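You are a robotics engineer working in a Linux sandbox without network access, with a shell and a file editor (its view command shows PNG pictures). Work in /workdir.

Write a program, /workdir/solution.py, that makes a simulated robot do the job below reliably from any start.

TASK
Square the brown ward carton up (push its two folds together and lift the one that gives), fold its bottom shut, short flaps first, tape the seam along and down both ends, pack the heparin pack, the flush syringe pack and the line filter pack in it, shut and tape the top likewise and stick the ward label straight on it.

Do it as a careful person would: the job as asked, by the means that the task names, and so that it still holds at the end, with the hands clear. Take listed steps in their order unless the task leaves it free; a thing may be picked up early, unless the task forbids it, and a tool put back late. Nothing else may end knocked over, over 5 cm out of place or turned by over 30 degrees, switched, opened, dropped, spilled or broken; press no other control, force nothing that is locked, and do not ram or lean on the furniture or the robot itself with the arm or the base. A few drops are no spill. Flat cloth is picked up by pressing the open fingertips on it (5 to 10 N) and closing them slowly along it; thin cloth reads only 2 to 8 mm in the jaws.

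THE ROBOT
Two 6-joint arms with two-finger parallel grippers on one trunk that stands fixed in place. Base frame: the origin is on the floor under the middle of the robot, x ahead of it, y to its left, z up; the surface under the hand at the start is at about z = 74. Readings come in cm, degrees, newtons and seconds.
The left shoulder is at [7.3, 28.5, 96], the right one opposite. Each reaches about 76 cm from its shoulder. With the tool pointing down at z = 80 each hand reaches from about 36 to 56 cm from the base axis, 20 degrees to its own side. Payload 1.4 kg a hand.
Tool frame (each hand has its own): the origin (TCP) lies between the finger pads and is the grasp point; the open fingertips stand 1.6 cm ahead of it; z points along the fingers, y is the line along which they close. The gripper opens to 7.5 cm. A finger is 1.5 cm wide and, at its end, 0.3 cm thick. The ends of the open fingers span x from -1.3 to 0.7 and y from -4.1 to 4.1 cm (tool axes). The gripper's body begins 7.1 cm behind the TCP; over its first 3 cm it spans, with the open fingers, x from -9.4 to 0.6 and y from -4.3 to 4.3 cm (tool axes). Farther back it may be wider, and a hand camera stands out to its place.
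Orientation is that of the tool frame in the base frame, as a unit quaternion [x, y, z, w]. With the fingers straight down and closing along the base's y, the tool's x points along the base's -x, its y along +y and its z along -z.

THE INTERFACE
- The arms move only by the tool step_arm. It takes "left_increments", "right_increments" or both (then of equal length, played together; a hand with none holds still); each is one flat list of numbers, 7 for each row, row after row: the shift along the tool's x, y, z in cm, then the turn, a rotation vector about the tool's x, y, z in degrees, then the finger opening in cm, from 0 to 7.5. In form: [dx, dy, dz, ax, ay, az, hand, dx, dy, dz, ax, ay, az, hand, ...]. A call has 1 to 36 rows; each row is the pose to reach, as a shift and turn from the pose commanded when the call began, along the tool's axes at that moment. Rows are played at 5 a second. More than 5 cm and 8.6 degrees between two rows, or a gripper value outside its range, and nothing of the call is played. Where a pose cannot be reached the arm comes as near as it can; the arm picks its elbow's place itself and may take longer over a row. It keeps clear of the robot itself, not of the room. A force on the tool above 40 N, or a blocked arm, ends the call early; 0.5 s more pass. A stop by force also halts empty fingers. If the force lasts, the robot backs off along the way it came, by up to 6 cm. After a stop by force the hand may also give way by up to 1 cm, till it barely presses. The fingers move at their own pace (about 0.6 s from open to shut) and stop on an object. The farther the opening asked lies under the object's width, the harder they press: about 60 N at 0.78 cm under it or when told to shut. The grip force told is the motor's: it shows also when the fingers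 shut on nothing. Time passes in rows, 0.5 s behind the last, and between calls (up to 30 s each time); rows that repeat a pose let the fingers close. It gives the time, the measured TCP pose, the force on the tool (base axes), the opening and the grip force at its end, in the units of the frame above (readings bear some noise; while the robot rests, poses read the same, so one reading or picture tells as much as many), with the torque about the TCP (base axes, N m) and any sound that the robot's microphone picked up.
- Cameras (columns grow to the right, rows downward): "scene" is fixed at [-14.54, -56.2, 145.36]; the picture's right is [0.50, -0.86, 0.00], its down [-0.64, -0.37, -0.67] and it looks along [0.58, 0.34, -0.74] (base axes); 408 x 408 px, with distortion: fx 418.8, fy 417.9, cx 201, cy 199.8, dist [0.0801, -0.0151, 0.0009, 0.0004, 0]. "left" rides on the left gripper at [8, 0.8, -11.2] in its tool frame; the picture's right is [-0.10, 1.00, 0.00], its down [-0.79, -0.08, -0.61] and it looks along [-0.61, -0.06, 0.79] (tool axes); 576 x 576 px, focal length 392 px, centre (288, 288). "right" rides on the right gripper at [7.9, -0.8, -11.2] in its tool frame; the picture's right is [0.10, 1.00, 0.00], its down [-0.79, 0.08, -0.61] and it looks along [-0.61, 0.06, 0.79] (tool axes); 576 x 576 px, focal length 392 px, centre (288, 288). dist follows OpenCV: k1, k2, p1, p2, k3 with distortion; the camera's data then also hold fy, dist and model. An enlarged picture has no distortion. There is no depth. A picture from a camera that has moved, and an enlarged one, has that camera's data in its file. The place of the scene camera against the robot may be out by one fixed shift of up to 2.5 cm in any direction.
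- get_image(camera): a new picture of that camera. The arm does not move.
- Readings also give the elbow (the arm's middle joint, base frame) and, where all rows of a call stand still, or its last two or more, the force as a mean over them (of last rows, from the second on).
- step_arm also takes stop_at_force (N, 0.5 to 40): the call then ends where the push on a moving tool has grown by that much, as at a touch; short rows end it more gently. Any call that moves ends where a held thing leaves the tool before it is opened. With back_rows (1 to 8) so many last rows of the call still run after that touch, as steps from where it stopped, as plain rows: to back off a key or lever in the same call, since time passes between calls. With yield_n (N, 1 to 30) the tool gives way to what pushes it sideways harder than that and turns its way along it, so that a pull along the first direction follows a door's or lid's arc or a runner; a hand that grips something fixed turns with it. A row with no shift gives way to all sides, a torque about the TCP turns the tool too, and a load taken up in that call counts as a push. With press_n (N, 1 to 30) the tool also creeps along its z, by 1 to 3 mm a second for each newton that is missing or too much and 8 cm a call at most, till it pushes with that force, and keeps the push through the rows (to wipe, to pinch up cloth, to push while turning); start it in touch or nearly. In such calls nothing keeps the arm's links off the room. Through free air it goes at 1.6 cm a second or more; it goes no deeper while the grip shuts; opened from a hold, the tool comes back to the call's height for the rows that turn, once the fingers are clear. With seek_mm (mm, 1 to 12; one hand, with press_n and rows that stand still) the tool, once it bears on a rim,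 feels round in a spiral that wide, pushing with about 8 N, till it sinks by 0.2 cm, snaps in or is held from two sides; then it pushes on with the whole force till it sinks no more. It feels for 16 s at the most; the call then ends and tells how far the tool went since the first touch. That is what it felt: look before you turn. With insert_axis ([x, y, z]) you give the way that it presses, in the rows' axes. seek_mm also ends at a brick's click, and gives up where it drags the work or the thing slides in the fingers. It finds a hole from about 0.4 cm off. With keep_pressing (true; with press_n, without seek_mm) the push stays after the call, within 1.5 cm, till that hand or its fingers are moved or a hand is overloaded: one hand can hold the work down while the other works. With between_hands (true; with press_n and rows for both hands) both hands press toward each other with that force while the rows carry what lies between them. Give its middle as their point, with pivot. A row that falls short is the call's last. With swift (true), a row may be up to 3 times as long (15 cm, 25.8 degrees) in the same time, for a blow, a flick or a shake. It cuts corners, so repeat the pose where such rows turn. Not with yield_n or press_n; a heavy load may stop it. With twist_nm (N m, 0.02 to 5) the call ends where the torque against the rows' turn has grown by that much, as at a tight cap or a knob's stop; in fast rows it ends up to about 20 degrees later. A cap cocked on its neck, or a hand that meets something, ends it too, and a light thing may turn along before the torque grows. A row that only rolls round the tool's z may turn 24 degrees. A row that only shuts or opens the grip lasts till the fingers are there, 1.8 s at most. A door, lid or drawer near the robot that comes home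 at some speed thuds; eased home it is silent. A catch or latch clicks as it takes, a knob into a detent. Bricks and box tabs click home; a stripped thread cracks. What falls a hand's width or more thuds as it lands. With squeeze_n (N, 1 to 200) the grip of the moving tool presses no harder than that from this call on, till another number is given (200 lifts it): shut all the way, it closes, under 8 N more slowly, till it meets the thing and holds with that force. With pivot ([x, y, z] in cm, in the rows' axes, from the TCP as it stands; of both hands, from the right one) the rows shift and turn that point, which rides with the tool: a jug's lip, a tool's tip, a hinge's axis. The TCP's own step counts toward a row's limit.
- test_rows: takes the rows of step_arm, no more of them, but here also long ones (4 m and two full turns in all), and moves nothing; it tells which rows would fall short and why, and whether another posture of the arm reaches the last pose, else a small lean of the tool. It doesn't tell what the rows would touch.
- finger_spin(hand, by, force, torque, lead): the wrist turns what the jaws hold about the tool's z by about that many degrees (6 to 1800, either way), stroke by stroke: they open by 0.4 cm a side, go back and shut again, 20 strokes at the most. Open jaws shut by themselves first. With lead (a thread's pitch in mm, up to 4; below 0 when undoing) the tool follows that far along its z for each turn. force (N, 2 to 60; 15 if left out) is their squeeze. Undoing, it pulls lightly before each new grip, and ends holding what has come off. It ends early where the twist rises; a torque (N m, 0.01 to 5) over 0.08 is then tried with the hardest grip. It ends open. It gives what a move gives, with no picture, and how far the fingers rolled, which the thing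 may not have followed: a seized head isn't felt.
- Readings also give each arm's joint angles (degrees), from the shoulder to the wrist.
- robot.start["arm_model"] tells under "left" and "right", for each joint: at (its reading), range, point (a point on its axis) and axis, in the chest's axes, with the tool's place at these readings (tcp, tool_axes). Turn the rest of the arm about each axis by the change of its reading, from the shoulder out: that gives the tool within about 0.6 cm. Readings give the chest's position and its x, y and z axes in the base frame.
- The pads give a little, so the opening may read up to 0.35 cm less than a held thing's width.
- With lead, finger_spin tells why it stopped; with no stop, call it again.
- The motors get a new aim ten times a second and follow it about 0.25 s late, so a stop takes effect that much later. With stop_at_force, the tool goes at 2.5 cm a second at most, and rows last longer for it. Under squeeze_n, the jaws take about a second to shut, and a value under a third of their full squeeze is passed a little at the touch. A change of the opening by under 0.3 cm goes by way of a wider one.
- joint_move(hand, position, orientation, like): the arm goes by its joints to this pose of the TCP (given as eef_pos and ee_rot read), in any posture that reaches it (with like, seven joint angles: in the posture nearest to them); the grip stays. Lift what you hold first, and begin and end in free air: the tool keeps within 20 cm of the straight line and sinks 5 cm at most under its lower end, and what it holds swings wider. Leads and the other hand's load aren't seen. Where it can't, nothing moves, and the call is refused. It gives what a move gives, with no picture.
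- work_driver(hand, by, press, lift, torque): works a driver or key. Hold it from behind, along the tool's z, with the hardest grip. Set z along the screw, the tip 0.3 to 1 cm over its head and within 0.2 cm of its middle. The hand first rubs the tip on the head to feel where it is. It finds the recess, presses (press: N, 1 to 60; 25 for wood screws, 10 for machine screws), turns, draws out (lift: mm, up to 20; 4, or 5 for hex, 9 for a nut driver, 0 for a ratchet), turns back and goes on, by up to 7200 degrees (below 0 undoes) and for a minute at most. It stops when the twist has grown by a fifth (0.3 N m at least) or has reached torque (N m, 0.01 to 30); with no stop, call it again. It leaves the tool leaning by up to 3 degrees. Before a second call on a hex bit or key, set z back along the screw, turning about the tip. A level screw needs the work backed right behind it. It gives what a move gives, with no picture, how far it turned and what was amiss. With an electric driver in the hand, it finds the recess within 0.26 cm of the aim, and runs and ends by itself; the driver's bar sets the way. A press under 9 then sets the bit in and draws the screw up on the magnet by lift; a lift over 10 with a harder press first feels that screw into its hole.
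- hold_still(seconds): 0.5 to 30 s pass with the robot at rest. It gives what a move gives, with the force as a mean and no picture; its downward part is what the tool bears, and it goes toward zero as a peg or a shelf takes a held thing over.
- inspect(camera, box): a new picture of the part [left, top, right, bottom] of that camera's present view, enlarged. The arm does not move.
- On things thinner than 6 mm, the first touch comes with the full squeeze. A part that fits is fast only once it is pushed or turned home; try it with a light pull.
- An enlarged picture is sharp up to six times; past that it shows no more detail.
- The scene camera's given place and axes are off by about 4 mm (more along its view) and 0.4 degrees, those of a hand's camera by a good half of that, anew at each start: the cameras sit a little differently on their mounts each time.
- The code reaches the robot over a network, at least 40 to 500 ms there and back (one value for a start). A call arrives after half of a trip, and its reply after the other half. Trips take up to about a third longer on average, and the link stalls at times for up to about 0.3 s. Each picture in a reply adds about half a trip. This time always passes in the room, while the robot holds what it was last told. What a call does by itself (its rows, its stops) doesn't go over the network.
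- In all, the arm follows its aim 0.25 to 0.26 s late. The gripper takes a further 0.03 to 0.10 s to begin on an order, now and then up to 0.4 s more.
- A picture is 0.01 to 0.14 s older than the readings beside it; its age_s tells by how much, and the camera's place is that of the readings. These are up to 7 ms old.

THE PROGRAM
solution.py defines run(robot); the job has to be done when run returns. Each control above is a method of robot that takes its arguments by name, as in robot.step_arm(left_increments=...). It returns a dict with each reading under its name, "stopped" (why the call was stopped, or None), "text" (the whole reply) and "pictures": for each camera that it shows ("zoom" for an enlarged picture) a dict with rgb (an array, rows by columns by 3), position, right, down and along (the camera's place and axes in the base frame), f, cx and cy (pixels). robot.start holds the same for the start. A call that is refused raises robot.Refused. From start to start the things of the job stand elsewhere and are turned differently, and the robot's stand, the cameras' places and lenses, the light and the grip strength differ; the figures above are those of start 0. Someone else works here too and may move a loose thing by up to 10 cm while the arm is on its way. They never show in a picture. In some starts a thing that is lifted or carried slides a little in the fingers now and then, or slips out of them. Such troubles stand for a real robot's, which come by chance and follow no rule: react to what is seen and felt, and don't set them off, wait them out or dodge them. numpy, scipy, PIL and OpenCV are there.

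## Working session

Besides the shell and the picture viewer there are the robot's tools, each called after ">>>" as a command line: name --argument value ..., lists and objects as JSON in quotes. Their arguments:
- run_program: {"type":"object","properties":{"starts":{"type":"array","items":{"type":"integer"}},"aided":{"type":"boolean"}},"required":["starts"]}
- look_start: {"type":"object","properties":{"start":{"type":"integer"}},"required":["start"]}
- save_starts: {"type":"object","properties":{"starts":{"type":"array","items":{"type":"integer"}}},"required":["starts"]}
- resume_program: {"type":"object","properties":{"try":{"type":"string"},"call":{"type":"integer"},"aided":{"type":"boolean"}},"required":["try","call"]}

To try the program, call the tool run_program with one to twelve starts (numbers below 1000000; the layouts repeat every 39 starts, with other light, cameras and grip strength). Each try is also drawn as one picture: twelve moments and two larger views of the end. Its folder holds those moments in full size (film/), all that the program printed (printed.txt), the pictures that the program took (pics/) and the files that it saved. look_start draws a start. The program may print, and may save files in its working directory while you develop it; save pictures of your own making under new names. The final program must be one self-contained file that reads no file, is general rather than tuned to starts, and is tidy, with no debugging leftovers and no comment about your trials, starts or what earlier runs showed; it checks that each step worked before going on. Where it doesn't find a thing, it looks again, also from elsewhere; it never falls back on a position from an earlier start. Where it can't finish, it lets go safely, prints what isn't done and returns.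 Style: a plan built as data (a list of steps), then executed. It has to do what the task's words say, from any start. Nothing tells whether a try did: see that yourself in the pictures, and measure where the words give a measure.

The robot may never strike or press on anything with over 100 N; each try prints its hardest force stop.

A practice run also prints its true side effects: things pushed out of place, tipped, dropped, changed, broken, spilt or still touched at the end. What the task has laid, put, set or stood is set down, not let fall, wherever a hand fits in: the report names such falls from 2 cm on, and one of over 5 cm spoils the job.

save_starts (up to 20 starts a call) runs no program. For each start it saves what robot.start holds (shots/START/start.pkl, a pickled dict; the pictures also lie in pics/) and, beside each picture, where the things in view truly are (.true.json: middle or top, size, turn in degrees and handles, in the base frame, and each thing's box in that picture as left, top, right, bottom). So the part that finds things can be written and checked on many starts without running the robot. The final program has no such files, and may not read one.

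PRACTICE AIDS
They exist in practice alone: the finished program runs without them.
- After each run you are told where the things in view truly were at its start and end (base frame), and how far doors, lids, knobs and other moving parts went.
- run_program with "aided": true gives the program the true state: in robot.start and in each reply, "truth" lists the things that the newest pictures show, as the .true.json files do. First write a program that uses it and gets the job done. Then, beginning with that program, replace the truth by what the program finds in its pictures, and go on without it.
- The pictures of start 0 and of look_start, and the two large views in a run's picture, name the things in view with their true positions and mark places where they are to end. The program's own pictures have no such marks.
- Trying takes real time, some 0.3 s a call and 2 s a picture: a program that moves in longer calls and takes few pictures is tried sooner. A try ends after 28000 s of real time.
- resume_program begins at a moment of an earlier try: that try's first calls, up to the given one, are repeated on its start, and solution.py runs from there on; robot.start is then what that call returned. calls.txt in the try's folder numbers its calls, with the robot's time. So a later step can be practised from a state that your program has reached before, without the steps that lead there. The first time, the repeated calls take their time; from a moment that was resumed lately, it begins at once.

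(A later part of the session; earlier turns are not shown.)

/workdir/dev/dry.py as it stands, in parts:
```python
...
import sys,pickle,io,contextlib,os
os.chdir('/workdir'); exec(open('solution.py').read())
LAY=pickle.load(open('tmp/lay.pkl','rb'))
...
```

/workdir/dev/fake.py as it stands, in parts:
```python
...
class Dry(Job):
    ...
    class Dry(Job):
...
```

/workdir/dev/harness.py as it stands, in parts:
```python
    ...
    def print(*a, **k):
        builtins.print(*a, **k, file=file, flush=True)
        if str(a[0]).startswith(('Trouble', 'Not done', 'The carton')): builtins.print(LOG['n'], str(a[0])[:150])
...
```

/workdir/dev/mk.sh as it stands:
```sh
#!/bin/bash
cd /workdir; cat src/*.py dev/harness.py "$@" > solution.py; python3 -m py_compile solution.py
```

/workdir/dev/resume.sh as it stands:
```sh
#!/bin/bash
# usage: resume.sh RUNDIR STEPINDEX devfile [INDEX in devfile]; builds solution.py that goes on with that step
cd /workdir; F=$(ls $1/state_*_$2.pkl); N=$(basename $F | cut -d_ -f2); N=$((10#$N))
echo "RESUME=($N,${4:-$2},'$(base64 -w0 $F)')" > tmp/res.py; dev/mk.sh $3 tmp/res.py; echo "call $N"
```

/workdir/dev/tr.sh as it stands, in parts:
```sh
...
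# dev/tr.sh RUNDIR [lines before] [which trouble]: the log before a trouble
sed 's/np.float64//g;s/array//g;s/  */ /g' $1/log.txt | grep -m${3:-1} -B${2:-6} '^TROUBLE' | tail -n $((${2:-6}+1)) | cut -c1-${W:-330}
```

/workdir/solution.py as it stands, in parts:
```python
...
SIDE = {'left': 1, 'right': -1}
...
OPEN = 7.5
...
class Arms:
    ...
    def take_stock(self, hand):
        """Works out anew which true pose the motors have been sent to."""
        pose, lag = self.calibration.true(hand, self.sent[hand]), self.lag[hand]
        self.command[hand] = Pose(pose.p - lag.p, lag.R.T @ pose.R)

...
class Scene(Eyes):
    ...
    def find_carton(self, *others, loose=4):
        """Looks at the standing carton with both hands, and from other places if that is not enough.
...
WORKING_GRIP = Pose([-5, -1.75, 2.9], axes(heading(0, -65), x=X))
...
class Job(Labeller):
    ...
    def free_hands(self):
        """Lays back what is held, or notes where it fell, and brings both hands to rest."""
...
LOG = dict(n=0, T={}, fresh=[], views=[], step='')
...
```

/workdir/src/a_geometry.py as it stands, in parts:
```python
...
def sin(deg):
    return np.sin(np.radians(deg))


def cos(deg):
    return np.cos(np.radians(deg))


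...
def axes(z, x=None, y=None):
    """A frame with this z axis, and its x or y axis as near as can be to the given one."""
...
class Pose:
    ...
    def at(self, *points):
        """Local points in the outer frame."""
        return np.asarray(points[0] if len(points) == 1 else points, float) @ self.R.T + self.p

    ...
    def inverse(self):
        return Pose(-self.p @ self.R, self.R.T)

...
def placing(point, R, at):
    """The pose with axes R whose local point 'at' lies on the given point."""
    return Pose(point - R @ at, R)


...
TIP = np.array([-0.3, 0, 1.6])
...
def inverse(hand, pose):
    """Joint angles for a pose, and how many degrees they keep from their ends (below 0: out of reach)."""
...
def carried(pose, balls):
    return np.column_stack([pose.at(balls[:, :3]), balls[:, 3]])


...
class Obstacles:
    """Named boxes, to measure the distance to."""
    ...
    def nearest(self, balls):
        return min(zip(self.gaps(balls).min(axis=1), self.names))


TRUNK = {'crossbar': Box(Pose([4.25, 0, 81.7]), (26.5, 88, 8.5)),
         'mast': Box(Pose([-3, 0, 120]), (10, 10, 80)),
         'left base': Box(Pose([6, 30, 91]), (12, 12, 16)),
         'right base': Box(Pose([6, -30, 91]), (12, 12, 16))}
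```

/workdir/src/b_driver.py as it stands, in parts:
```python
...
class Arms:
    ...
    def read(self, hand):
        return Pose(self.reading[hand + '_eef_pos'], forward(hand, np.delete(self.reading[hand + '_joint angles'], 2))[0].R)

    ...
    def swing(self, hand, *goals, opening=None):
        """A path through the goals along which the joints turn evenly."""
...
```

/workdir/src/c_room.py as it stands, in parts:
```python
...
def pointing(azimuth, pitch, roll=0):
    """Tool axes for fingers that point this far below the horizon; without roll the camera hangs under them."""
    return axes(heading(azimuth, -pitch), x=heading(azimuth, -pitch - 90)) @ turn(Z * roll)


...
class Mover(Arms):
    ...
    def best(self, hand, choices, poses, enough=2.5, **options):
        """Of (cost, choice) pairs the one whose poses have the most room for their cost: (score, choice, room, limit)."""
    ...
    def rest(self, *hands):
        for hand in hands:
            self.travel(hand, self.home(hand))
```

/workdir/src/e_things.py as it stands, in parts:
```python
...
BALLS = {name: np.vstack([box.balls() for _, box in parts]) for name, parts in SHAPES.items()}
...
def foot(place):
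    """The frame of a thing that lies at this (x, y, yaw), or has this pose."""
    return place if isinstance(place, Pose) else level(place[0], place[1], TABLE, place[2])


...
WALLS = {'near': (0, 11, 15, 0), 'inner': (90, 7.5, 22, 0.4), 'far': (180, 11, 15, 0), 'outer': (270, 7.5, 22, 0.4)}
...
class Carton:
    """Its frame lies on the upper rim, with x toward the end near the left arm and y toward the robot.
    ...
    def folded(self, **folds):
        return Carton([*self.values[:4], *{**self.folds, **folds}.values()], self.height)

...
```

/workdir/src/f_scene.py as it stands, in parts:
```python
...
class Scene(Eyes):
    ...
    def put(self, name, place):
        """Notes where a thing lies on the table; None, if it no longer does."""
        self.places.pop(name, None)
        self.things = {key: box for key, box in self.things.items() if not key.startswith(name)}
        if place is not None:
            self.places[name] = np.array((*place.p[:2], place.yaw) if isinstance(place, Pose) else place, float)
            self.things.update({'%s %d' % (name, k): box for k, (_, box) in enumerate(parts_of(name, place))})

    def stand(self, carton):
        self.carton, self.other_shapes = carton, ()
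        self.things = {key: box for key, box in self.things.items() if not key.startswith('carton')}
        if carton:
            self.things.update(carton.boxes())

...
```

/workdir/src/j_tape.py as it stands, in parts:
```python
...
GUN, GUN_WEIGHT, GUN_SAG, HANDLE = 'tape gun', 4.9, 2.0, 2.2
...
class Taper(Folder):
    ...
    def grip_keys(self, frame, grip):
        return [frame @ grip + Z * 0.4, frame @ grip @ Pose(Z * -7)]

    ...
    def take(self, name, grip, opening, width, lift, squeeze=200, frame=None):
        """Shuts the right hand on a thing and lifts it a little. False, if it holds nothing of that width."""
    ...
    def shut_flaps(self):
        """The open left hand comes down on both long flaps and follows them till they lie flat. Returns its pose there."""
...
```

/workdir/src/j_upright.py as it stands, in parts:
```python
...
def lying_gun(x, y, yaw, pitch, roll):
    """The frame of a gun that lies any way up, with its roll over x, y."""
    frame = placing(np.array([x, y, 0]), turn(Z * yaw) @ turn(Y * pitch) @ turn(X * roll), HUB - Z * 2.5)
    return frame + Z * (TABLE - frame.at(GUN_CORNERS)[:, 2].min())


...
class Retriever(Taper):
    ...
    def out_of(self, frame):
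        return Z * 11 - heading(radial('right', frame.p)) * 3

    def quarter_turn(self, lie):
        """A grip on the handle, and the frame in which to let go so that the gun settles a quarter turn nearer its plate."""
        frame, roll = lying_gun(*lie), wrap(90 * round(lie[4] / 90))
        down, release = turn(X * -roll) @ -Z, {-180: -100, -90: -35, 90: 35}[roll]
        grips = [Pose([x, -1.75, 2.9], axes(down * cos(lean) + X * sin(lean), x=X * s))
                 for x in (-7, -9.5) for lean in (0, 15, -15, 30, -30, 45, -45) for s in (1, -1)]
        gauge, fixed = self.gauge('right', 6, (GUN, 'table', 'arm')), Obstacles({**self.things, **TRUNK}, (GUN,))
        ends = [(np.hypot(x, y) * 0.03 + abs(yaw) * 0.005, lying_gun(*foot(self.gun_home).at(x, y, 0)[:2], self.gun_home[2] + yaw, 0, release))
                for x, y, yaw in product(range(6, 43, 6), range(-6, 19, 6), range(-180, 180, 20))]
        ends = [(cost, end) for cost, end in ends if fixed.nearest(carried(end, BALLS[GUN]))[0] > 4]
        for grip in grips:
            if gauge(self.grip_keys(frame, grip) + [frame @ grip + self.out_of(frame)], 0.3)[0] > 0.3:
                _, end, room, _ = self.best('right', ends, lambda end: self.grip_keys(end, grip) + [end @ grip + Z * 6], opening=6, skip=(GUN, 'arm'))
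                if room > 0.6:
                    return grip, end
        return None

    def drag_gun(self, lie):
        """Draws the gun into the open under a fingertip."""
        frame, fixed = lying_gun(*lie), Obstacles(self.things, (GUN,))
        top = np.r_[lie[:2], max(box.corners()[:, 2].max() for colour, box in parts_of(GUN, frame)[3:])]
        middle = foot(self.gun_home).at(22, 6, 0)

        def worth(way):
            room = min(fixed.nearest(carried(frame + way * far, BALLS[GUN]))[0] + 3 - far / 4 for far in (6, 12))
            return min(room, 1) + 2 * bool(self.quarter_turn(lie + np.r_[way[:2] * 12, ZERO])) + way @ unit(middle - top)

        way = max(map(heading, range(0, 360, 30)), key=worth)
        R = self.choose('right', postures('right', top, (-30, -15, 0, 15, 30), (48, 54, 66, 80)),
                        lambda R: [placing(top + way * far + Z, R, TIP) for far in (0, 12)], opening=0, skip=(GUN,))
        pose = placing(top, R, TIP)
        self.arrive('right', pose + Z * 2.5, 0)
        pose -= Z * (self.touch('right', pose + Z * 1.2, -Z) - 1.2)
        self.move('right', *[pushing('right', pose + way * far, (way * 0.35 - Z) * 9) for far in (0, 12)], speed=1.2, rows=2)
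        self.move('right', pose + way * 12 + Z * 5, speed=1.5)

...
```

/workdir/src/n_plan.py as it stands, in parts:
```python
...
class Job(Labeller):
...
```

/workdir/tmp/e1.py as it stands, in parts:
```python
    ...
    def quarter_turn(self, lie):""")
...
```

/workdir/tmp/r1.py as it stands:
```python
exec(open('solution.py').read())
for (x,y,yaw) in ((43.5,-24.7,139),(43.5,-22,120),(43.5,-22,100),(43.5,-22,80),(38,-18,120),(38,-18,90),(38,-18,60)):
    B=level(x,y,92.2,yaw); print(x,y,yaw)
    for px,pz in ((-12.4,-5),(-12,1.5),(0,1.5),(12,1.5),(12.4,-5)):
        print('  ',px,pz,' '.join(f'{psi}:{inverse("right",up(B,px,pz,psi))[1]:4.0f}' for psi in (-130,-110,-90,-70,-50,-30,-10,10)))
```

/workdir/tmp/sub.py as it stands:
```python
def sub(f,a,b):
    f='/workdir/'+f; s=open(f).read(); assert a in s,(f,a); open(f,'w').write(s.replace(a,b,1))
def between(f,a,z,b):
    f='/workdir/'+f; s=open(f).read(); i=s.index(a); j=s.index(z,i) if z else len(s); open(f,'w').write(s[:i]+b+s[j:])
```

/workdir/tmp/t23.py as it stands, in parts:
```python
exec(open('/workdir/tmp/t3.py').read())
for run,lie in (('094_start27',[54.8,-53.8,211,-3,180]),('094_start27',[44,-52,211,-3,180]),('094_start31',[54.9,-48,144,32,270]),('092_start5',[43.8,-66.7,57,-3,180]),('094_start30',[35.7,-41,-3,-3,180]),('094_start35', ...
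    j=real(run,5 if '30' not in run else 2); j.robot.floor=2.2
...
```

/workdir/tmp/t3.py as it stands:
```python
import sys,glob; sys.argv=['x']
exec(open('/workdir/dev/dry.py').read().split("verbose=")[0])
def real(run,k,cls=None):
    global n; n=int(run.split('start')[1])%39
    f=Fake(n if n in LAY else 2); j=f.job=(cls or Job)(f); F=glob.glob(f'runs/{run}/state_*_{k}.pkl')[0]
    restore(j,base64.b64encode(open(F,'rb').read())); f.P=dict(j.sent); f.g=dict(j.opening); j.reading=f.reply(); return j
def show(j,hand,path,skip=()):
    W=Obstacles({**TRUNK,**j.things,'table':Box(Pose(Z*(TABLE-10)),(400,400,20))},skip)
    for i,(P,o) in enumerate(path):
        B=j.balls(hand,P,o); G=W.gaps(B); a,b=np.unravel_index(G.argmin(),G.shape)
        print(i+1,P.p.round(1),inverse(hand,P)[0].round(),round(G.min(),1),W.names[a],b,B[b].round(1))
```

```bash
cd /workdir && cat >> dev/fake.py <<'E'
def _shut(s):
    try: return Job.shut_flaps(s)
    except Trouble as e:
        if 'do not shut' not in str(e): raise
        s.stand(s.carton.folded(**dict.fromkeys(WALLS, 90))); return s.carton.frame @ placing(np.array([7, 0, 0.7]), pointing(180, 45), TIP)
Dry.shut_flaps=_shut
E
sed -i 's/if not -3.3 < frame.local(self.pose(.left.).at(TIP))\[2\] < 1.8:/if abs(frame.local(self.pose('"'left'"').at(TIP))[2]) > 1.8:/' src/j_tape.py; dev/mk.sh dev/r1.py
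cat > tmp/t24.py <<'E'
exec(open('/workdir/tmp/t3.py').read())
j=real('094_start30',2); j.look=lambda *a:[]; j.rest('left','right'); self=j
for lie in ([30,-51,-3,-3,180],):
    frame=lying_gun(*lie); j.put(GUN,frame); down=Z; release=-100
    gauge, fixed = self.gauge('right', 6, (GUN, 'table', 'arm')), Obstacles({**self.things, **TRUNK}, (GUN,))
    ends = [(np.hypot(x, y) * 0.03 + abs(yaw) * 0.005, lying_gun(*foot(self.gun_home).at(x, y, 0)[:2], self.gun_home[2] + yaw, 0, release))
                for x, y, yaw in product(range(6, 43, 6), range(-6, 19, 6), range(-180, 180, 20))]
    ends = [(cost, end) for cost, end in ends if fixed.nearest(carried(end, BALLS[GUN]))[0] > 4]; print(len(ends))
    for lean in (0,15,-15,30,-30,45,-45):
        for s in (1,-1):
            grip=Pose([-7, -1.75, 2.9], axes(down * cos(lean) + X * sin(lean), x=X * s))
            _, end, room, lim = self.best('right', ends, lambda end: self.grip_keys(end, grip) + [end @ grip + Z * 6], opening=6, skip=(GUN, 'arm'))
            print(lean,s,gauge(self.grip_keys(frame, grip) + [frame @ grip + self.out_of(frame)]),end.p.round(),round(end.yaw),round(room,1),lim)
j=real('092_start5',5); j.robot.floor=2.2; j.stand(Carton([*j.site,*j.carton.values[3:]],j.carton.height)); j.look=lambda *a:[]; j.holds=lambda:True; j.grip=lambda h,o,q=0,j=j:(Job.grip(j,h,o),max(o,2.2))[1]
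j.rest('left','right'); lie=np.array([43.8,-66.7,57,-3,180]); j.put(GUN,lying_gun(*lie)); way=j.quarter_turn(lie); j.take(GUN,way[0],6,HANDLE,j.out_of(lying_gun(*lie)),frame=lying_gun(*lie))
show(j,'right',j.swing('right',way[1]@way[0]+Z*5))
E
OMP_NUM_THREADS=1 python3 tmp/t24.py | sed 's/np.float64//g' & OMP_NUM_THREADS=1 FROM=0 python3 dev/dry.py 30 35  2>&1 | cut -c1-600; wait
```

```text
11
0 1 ((-1.6506414199209203), 'crossbar') [ 24. -72.  81.] -59 -7.5 other work
0 -1 ((0.0733153298475912), 'crossbar') [ 20. -49.  81.] -99 -4.5 crossbar
15 1 ((-1.7149148169545867), 'crossbar') [ 23. -49.  81.] -139 -3.4 carton inner wall
15 -1 ((-0.5794743765951293), 'crossbar') [ 24. -72.  81.] -59 -6.4 reach
-15 1 ((-2.7135690771395162), 'reach') [ 20. -49.  81.] -99 -10.2 reach
-15 -1 ((-0.2966682108123038), 'crossbar') [ 20. -49.  81.] -99 -3.0 crossbar
30 1 ((-1.9576206420864792), 'crossbar') [ 23. -49.  81.] -139 -4.0 carton inner wall
30 -1 ((-0.712754509511504), 'crossbar') [ 23. -49.  81.] -139 -4.3 reach
-30 1 ((-5.20971625996205), 'reach') [ 20. -49.  81.] -99 -5.8 crossbar
-30 -1 ((-0.3691534507349104), 'crossbar') [ 20. -49.  81.] -99 -2.9 crossbar
45 1 ((-2.049480562219455), 'crossbar') [ 23. -49.  81.] -139 -3.1 carton inner wall
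45 -1 ((-1.1956760205697066), 'crossbar') [ 24. -72.  81.] -59 -2.8 other work
-45 1 ((-7.313081567222696), 'reach') [ 20. -49.  81.] -99 -4.3 crossbar
-45 -1 ((-2.5549987367349187), 'leaflet') [ 20. -49.  81.] -99 -2.9 crossbar
   take tape gun 0.0
1 [ 33.9 -72.2  86.2] [-49.  50.  62.  63.  99. -99.] -0.6 leaflet 82 [ 45.8 -63.3  84.8   1.5]
2 [ 34.1 -72.3  85.2] [-49.  50.  64.  59.  97. -94.] -0.9 leaflet 82 [ 46.8 -64.7  84.8   1.5]
3 [ 34.3 -72.4  84.3] [-50.  50.  66.  55.  94. -88.] -1.3 leaflet 71 [ 49.  -64.6  83.7   0. ]
4 [ 34.6 -72.4  83.4] [-51.  50.  68.  51.  91. -82.] -2.3 leaflet 74 [ 49.9 -64.   84.    0. ]
5 [ 34.9 -72.4  82.6] [-51.  50.  70.  47.  89. -76.] -2.5 leaflet 77 [ 50.9 -63.5  84.3   0. ]
6 [ 35.2 -72.3  81.8] [-52.  49.  72.  43.  86. -70.] -3.1 leaflet 77 [ 51.7 -65.1  84.9   0. ]
7 [ 35.6 -72.2  81.1] [-53.  49.  74.  39.  84. -64.] -4.2 leaflet 54 [ 53.5 -63.5  87.    1.2]
8 [ 36.  -72.1  80.5] [-53.  49.  76.  35.  81. -58.] -5.5 leaflet 54 [ 54.  -65.3  87.9   1.2]
9 [ 36.4 -72.   79.9] [-54.  49.  78.  31.  79. -52.] -5.0 leaflet 54 [ 54.2 -67.1  88.8   1.2]
10 [ 36.8 -71.9  79.4] [-55.  49.  80.  27.  76. -46.] -3.9 leaflet 54 [ 54.1 -68.9  89.8   1.2]
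11 [ 37.3 -71.7  79. ] [-55.  48.  82.  23.  74. -40.] -3.4 table 44 [ 32.5 -71.2  71.7   1.1]
12 [ 37.7 -71.5  78.8] [-56.  48.  84.  19.  71. -34.] -4.0 table 44 [ 33.4 -70.4  71.1   1.1]
13 [ 38.2 -71.3  78.6] [-57.  48.  86.  15.  69. -29.] -4.4 table 44 [ 34.4 -69.6  70.7   1.1]
14 [ 38.6 -71.   78.5] [-57.  48.  88.  11.  66. -23.] -4.7 table 44 [ 35.4 -68.8  70.4   1.1]
15 [ 39.  -70.7  78.5] [-58.  48.  90.   7.  64. -17.] -4.7 table 44 [ 36.4 -68.   70.4   1.1]
16 [ 39.4 -70.4  78.6] [-59.  47.  92.   3.  61. -11.] -4.6 table 44 [ 37.3 -67.2  70.5   1.1]
17 [ 39.7 -70.1  78.8] [-59.  47.  95.  -1.  59.  -5.] -4.3 table 44 [ 38.3 -66.4  70.8   1.1]
18 [ 39.9 -69.7  79.1] [-60.  47.  97.  -5.  56.   1.] -3.9 table 44 [ 39.1 -65.6  71.2   1.1]
19 [ 40.1 -69.3  79.5] [-60.  47.  99.  -9.  53.   7.] -3.2 table 44 [ 39.9 -64.8  71.9   1.1]
20 [ 40.3 -68.9  80. ] [-61.  47. 101. -13.  51.  13.] -2.5 table 44 [ 40.6 -64.   72.6   1.1]
21 [ 40.3 -68.4  80.5] [-62.  46. 103. -17.  48.  19.] -1.5 table 44 [ 41.1 -63.2  73.6   1.1]
22 [ 40.3 -67.9  81.1] [-62.  46. 105. -21.  46.  25.] -0.5 table 44 [ 41.5 -62.4  74.6   1.1]
23 [ 40.2 -67.3  81.8] [-63.  46. 107. -25.  43.  30.] 0.6 table 44 [ 41.8 -61.6  75.7   1.1]
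24 [ 40.  -66.7  82.5] [-64.  46. 109. -29.  41.  36.] 1.8 table 44 [ 41.9 -60.7  76.9   1.1]
25 [ 39.8 -66.   83.2] [-64.  46. 111. -33.  38.  42.] 2.5 leaflet 44 [ 41.9 -59.8  78.2   1.1]
26 [ 39.4 -65.4  84. ] [-65.  45. 113. -37.  36.  48.] 3.5 leaflet 46 [ 41.1 -61.1  80.3   1.1]
27 [ 39.  -64.6  84.8] [-66.  45. 115. -41.  33.  54.] 3.6 table 86 [ 35.3 -75.   79.1   1.5]
28 [ 38.6 -63.9  85.5] [-66.  45. 117. -45.  31.  60.] 3.5 table 86 [ 35.  -74.   79.    1.5]
29 [ 38.  -63.1  86.3] [-67.  45. 119. -49.  28.  66.] 3.4 table 86 [ 34.7 -72.8  78.9   1.5]
30 [ 37.4 -62.2  87.1] [-68.  44. 121. -53.  26.  72.] 3.4 table 86 [ 34.4 -71.6  78.9   1.5]
30 [ 39.5 -18.  124. ] 497 16 82s 6  lay:1825 r table -0.7|grip:415 r table -0.7|roll:32 r arm -0.5|roll:32 r arm -0.4|roll:32 r arm -0.3|roll:32 r arm -0.2|run_gun:2014 r arm -1.9
35 [ 39.5 -22.5 124. ] 486 23 53s 4  take:1807 r table -0.0|turn_gun:1857 r table -0.0|lay:1825 r table -0.7|grip:415 r table -0.7|run_gun:2014 r arm -1.4|run_gun:2014 r arm -1.6
```

```bash
cd /workdir && cat > tmp/e1.py <<'E'
from sub import *
f='src/j_upright.py'
between(f,"        for grip in grips:\n","    def drag_gun","""        best = -99, None
        for grip in grips:
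            keys = self.grip_keys(frame, grip) + [frame @ grip + self.out_of(frame)]
            if gauge(keys, 0.3)[0] > 0.3:
                swings = [(cost + 0.015 * abs(inverse('right', end @ grip)[0] - inverse('right', keys[0])[0]).max(), end) for cost, end in ends]
                score, end, room, _ = self.best('right', swings, lambda end: self.grip_keys(end, grip) + [end @ grip + Z * 6], opening=6, skip=(GUN, 'arm'))
                score += min(gauge(keys)[0], 2) + 0.2 * grip.p[0]
                if room > 0.6 and score > best[0]:
                    best = score, (grip, end)
        return best[1]

""")
sub(f,"in (0, 15, -15, 30, -30, 45, -45) for s","in range(-45, 46, 15) for s")
E
PYTHONPATH=tmp python3 tmp/e1.py; dev/mk.sh dev/r1.py; OMP_NUM_THREADS=1 python3 tmp/t23.py 2>&1 | grep -v "take tape" | cut -c1-200; grep -n "TROUBLE\|Trouble" runs/094_start27/log.txt runs/094_start31/log.txt | head -8 | cut -c1-200; ls runs/094_start27/state* runs/094_start31/state*; grep "carton \[" runs/094_start27/log.txt | tail -8 | cut -c1-100;  grep "carton \[" runs/094_start31/log.txt | tail -8 | cut -c1-100
```

```text
094_start27 [ 55. -54. 211.  -3. 180.] [ 20. -59. -48.] None 0s
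094_start27 [ 43. -54. 211.  -3. 180.] [ 20. -59. -48.] (array([-7.  , -1.75,  2.9 ]), array([-0.71,  0.  ,  0.71]), array([0.7, 0. , 0.7]), array([ 29., -65.,  81.]), 132) 0s
094_start27 [ 24. -64. 132. -21. 270.] [ 20. -59. -48.] (array([-7.  , -1.75,  2.9 ]), array([-0.5 ,  0.87, -0.  ]), array([ 0.9,  0.5, -0. ]), array([ 33., -60.,  77.]), -128) 0s
   stage [ 20. -59. -48.] [ 20. -59. -48.] [ 32. -59.  32.]
  staged [ 32. -59.  32.]
    ['lay:1825 r table -0.5', 'grip:415 r table -0.5', 'turn_gun:1857 r leaflet -0.5', 'lay:1825 r table -0.4', 'grip:415 r table -0.4']
094_start27 [ 44. -52. 211.  -3. 180.] [ 20. -59. -48.] (array([-7.  , -1.75,  2.9 ]), array([-0.71,  0.  ,  0.71]), array([0.7, 0. , 0.7]), array([ 29., -65.,  81.]), 132) 0s
094_start27 [ 24. -64. 132. -21. 270.] [ 20. -59. -48.] (array([-7.  , -1.75,  2.9 ]), array([-0.5 ,  0.87, -0.  ]), array([ 0.9,  0.5, -0. ]), array([ 33., -60.,  77.]), -128) 0s
   stage [ 20. -59. -48.] [ 20. -59. -48.] [ 32. -59.  32.]
  staged [ 32. -59.  32.]
    ['lay:1825 r table -0.5', 'grip:415 r table -0.5', 'turn_gun:1857 r leaflet -0.5', 'lay:1825 r table -0.4', 'grip:415 r table -0.4']
094_start31 [ 55. -48. 144.  32. 270.] [  8. -59. -36.] None 0s
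094_start31 [ 45. -42. 144.  32. 270.] [  8. -59. -36.] (array([-7.  , -1.75,  2.9 ]), array([ 0.26,  0.97, -0.  ]), array([ 1. , -0.3,  0. ]), array([ 17., -61.,  77.]), 164) 0s
   stage [  8. -59. -36.] [  8. -59. -36.] [ 18. -61. -16.]
  staged [ 18. -61. -16.]
    ['lay:1825 r table -0.5', 'grip:415 r table -0.5', 'take:1807 r table -0.8', 'turn_gun:1857 r table -1.3', 'turn_gun:1857 r table -0.5', 'lay:1825 r table -0.7', 'grip:415 r table -0.7']
092_start5 [ 44. -67.  57.  -3. 180.] [ 17. -63. -47.] (array([-7.  , -1.75,  2.9 ]), array([-0.26,  0.  ,  0.97]), array([-1. , -0. , -0.3]), array([ 31., -60.,  81.]), -87) 1s
092_start5 [ 34. -64. -87. -21. 270.] [ 17. -63. -47.] (array([-7.  , -1.75,  2.9 ]), array([-0.26,  0.97, -0.  ]), array([-1. , -0.3,  0. ]), array([ 23., -60.,  77.]), -87) 1s
   stage [ 17. -63. -47.] [ 17. -64. -46.] [ 23. -60.  -6.]
  staged [ 23. -60.  -6.]
    ['take:1807 r leaflet -1.5', 'lay:1824 r leaflet -0.5', 'lay:1825 r table -0.9', 'grip:415 r table -0.9', 'lay:1825 r table -0.5', 'grip:415 r table -0.5', 'take:1807 r table -0.2', 'turn_gun:1857
094_start30 [ 36. -41.  -3.  -3. 180.] [  9. -50. -39.] None 0s
094_start30 [ 30. -51.  -3.  -3. 180.] [  9. -50. -39.] None 0s
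094_start30 [ 19. -57.  -3.  -3. 180.] [  9. -50. -39.] None 0s
094_start30 [ 30. -51.  -3.  -3. 180.] [  9. -50. -39.] None 0s
    []
094_start35 [ 46. -21. 171. -21. 270.] [  1. -55. -27.] (array([-7.  , -1.75,  2.9 ]), array([-0.71,  0.71, -0.  ]), array([ 0.7,  0.7, -0. ]), array([ 13., -68.,  77.]), 113) 0s
   stage [  1. -55. -27.] [  1. -55. -27.] [ 13. -65. -27.]
  staged [ 13. -65. -27.]
    ['turn_gun:1857 r table -0.7', 'turn_gun:1857 r table -0.6', 'lay:1825 r table -1.1', 'grip:415 r table -1.1']
runs/094_start27/log.txt:57:Trouble while trying to fold the bottom's short flaps: the near flap does not fold
runs/094_start27/log.txt:58:TROUBLE 241 Trouble ['fold_short_flaps:1725', 'work_flap:1713']
runs/094_start27/log.txt:89:Trouble while trying to tape the bottom: stopped in row 3 (right hand): the held thing left the tool; the commanded pose is now the measured one
runs/094_start27/log.txt:90:TROUBLE 370 Slip ['tape:2042', 'run_gun:2001', 'shut_flaps:1955', 'arrive:599', 'travel:596', 'play:377']
runs/094_start27/log.txt:94:Trouble while trying to tape the bottom: there is no way to slide the tape gun
runs/094_start27/log.txt:95:TROUBLE 406 Trouble ['tape:2041', 'fetch_gun:1938', 'stage_gun:1861', 'shift_until:1320']
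runs/094_start27/log.txt:97:Trouble while trying to tape the bottom: the tape gun is nowhere to be seen
runs/094_start27/log.txt:98:TROUBLE 427 Trouble ['tape:2041', 'fetch_gun:1936', 'locate:1188']
runs/094_start27/state_016_1.pkl
runs/094_start27/state_119_2.pkl
runs/094_start27/state_132_3.pkl
runs/094_start27/state_309_4.pkl
runs/094_start27/state_342_5.pkl
runs/094_start31/state_016_1.pkl
runs/094_start31/state_098_2.pkl
runs/094_start31/state_098_3.pkl
runs/094_start31/state_181_4.pkl
runs/094_start31/state_212_5.pkl
   carton [ 40.2 -25.  120.5  -2.8  45.6   0.9  87.7  -0.2] 177 0.76 ('miss', array([-1.7, -0.5, -0.
   carton [ 39.8 -24.7 118.8  -2.5  89.9   0.7  86.   -0.3] 256 1.0 ('miss', array([-1.8, -0.3, -0. 
   carton [ 39.8 -24.9 118.2  -2.7  86.7   0.7  85.6  44.3] 241 0.92 ('miss', array([-1.7, -0.2, -0.
   carton [ 40.  -24.9 117.5  -2.5  86.3  42.6  85.2  44.5] 254 0.95 ('miss', array([-1.7, -0.3,  0.
   carton [ 41.  -24.1 124.8  -3.2  85.9  41.   85.2  44.5] 244 0.93 ('miss', array([-1.9, -0.2, -0.
   carton [ 37.7 -19.2 127.4  -2.1  85.5  42.7  78.6  43.9] 253 0.91 ('miss', array([-1.6, -0.3, -0.
   carton [ 40.9 -24.1 124.2  -2.6  85.4  40.6  79.1  44.2] 235 0.93 ('miss', array([-1.9, -0.1, -1.
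   carton [ 40.9 -24.1 124.3  -2.8  84.8  41.4  84.   44.7] 264 0.93 ('miss', array([-2. , -0.1, -1.
   carton [ 39.6 -25.1 120.9  -1.2  29.3   0.5  27.6  -1.5] 208 0.95 ('miss', array([-1.1, -0.2, -1.
   carton [ 39.7 -25.7 124.3  -1.6  28.2   0.1  89.2  -2.7] 278 0.97 ('miss', array([-1.1, -0.2, -0.
   carton [ 39.6 -25.3 124.6  -2.4  64.7   0.3  87.6  -2.7] 263 0.97 ('miss', array([-1. , -0.2, -0.
   carton [ 39.1 -25.  122.3  -2.3  88.9   0.8  87.9  -0.8] 256 0.97 ('miss', array([-1.1, -0.2, -0.
   carton [ 39.3 -25.  121.9  -2.4  88.1   0.6  87.2  44.5] 261 0.95 ('miss', array([-1. , -0.1, -0.
   carton [ 39.5 -24.8 120.9  -2.7  87.   43.8  86.8  44.5] 262 0.96 ('miss', array([-1. , -0.2, -1.
   carton [ 39.4 -24.8 121.   -2.1  83.8  43.3  86.1  44.4] 254 0.89 ('miss', array([-1.1, -0.2, -0.
   carton [ 39.4 -24.8 121.   -2.1  83.3  43.6  85.9  44.6] 255 0.9 ('miss', array([-1.1, -0.2, -0.8
```

```bash
cd /workdir && dev/mk.sh dev/r1.py && cp solution.py tmp/sol_dry.py && sed -i "s#exec(open('solution.py').read())#exec(open(os.environ.get('SOL','solution.py')).read())#" dev/dry.py && (SOL=tmp/sol_dry.py OMP_NUM_THREADS=1 nohup python3 dev/dry.py 2 4 7 8 11 13 18 23 24 26 27 28 29 33 34 36 > tmp/dry_a.txt 2>&1 &) ; cat > dev/r2.py <<'E'
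_begin = begin
LAST = 6
def begin(job):
    k = _begin(job); LOG['n'] = CALL
    job.sent = {h: job.read(h) for h in SIDE}; job.lag = {h: Pose() for h in SIDE}
    for h in SIDE: job.take_stock(h)
    job.opening = {'left': OPEN, 'right': 0}; job.sag = 0
    job.stand(Carton(CARTON, job.carton.height))
    job.held, job.lying, job.held_width, job.hold = GUN, foot(job.places[GUN]), HANDLE, WORKING_GRIP; job.put(GUN, None)
    job.free_hands(); job.find_carton(loose=12)
    return k
E
(echo "CALL=370; CARTON=[41,-24.1,124.8,-3.2,85.9,41,85.2,44.5]"; cat dev/r2.py) > tmp/r2a.py; dev/resume.sh runs/094_start27 5 tmp/r2a.py; sed -n 368,372p runs/094_start27/calls.txt
```

```text
call 342
368 761.4 s get_image
369 765.1 s step_arm
370 766.1 s step_arm
371 768.9 s step_arm
372 773.0 s step_arm
```

>>> resume_program --try "094_start27" --call 370 --aided true

```text
start 27: the program ran to its end; ended at 1181 s after 173 calls; force stops 4, the hardest at 44 N; side effects: none; picture: runs/095_start27/film.png
truly, at the start (base frame, cm): brown ward carton middle [48.2, -28.9, 74.2], turned -142.0 degrees; heparin pack middle [48.9, -6.4, 76.1], turned -54.0 degrees; brown ward carton inside top [45.3, -25.2, 81.8], turned -142.0 degrees; flush syringe pack middle [58.8, -11.5, 75.8], turned -139.0 degrees; line filter pack middle [62.5, -18.8, 76.0], turned -136.0 degrees; ward label middle [77.5, -25.9, 81.5], turned -135.0 degrees; brown ward carton back bottom flap middle [30.7, -30.9, 75.1], turned to 0.0 degrees (shut 90.0, open 0.0); brown ward carton back wall middle [36.3, -38.1, 75.1], turned to 178.0 degrees (shut 90.0, open 0.0); brown ward carton back top flap middle [41.9, -45.3, 75.1], turned to 0.0 degrees (shut 90.0, open 0.0); brown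 ward carton front bottom flap middle [42.6, -21.7, 74.2], turned to 0.0 degrees (shut 90.0, open 0.0); brown ward carton left bottom flap middle [45.6, -19.9, 74.8], turned to 0.0 degrees (shut 90.0, open 0.0); brown ward carton left wall middle [51.0, -26.8, 74.8], turned to 2.0 degrees (shut 90.0, open 0.0); brown ward carton front top flap middle [53.8, -36.1, 74.2], turned to 0.0 degrees (shut 90.0, open 0.0); brown ward carton left top flap middle [56.3, -33.7, 74.8], turned to 0.0 degrees (shut 90.0, open 0.0); red tape gun middle [22.2, -58.8, 76.9], turned -48.0 degrees; carton leaflet middle [62.5, -63.4, 87.3], turned -137.0 degrees
truly, at the end (base frame, cm): brown ward carton middle [34.5, -25.4, 86.9], turned -64.0 degrees; heparin pack middle [50.5, -4.3, 76.1], turned -54.0 degrees; brown ward carton inside top [41.4, -22.1, 91.6], turned -64.0 degrees; flush syringe pack middle [58.8, -11.5, 75.8], turned -139.0 degrees; line filter pack middle [62.5, -18.8, 76.0], turned -136.0 degrees; ward label middle [77.5, -25.9, 81.5], turned -135.0 degrees; red tape gun middle [38.3, -49.1, 76.7], turned 145.0 degrees; brown ward carton front bottom flap middle [36.9, -24.3, 94.9], turned to 44.5 degrees (shut 90.0, open 0.0); brown ward carton right bottom flap middle [44.7, -28.7, 92.0], turned to 86.9 degrees (shut 90.0, open 0.0); brown ward carton front top flap middle [34.6, -25.4, 77.8], turned to 0.7 degrees (shut 90.0, open 0.0); brown ward carton right wall middle [46.4, -32.1, 86.9], turned to 89.5 degrees (shut 90.0, open 0.0); red band vial middle [-3.8, -64.1, 77.5], turned -145.0 degrees; yellow band vial middle [1.8, -69.7, 77.5], turned -105.0 degrees; blue band vial middle [7.3, -75.2, 77.5], turned -165.0 degrees; brown ward carton right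 top flap middle [46.3, -32.1, 78.2], turned to 0.9 degrees (shut 90.0, open 0.0); brown ward carton left bottom flap middle [38.2, -15.5, 91.8], turned to 90.3 degrees (shut 90.0, open 0.0)
truly, parts that move: brown ward carton back bottom flap turns from 90 (shut) to 0 (open) degrees: 0 at the start, -1.5 to 80.3 on the way, 44.2 at the end; brown ward carton back wall turns from 90 (shut) to 0 (open) degrees: 178 at the start, 45 to 178 on the way, 90.5 at the end; brown ward carton back top flap turns from 90 (shut) to 0 (open) degrees: 0 at the start, -0.5 to 2.1 on the way, 0.8 at the end; brown ward carton front bottom flap turns from 90 (shut) to 0 (open) degrees: 0 at the start, -0.1 to 78.9 on the way, 44.5 at the end; brown ward carton left bottom flap turns from 90 (shut) to 0 (open) degrees: 0 at the start, -46.7 to 152.1 on the way, 90.3 at the end; brown ward carton left wall turns from 90 (shut) to 0 (open) degrees: 2 at the start, 2 to 135 on the way, 89.5 at the end; brown ward carton front top flap turns from 90 (shut) to 0 (open) degrees: 0 at the start, 0 to 0.7 on the way, 0.7 at the end; brown ward carton left top flap turns from 90 (shut) to 0 (open) degrees: 0 at the start, 0 to 0 on the way, 0 at the end
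393 Trouble while trying to tape the bottom: stopped in row 2 (right hand): the force on the tool passed its limit at 40 N (the readings are from after th
448 Trouble while trying to tape the bottom: no free way for the right hand (crossbar)
467 Trouble while trying to tape the bottom: stopped in row 3 (right hand): the force on the tool passed its limit at 40 N (the readings are from after th
488 Trouble while trying to tape the bottom: stopped in row 3 (right hand): the force on the tool passed its limit at 42 N (the readings are from after th
540 Trouble while trying to tape the bottom: stopped in row 3 (right hand): the force on the tool passed its limit at 44 N (the readings are from after th
543 Not done: tape the bottom; turn the carton over; find a place for packing; pack the heparin pack; pack the flush syringe pack; pack the line filter pa
```

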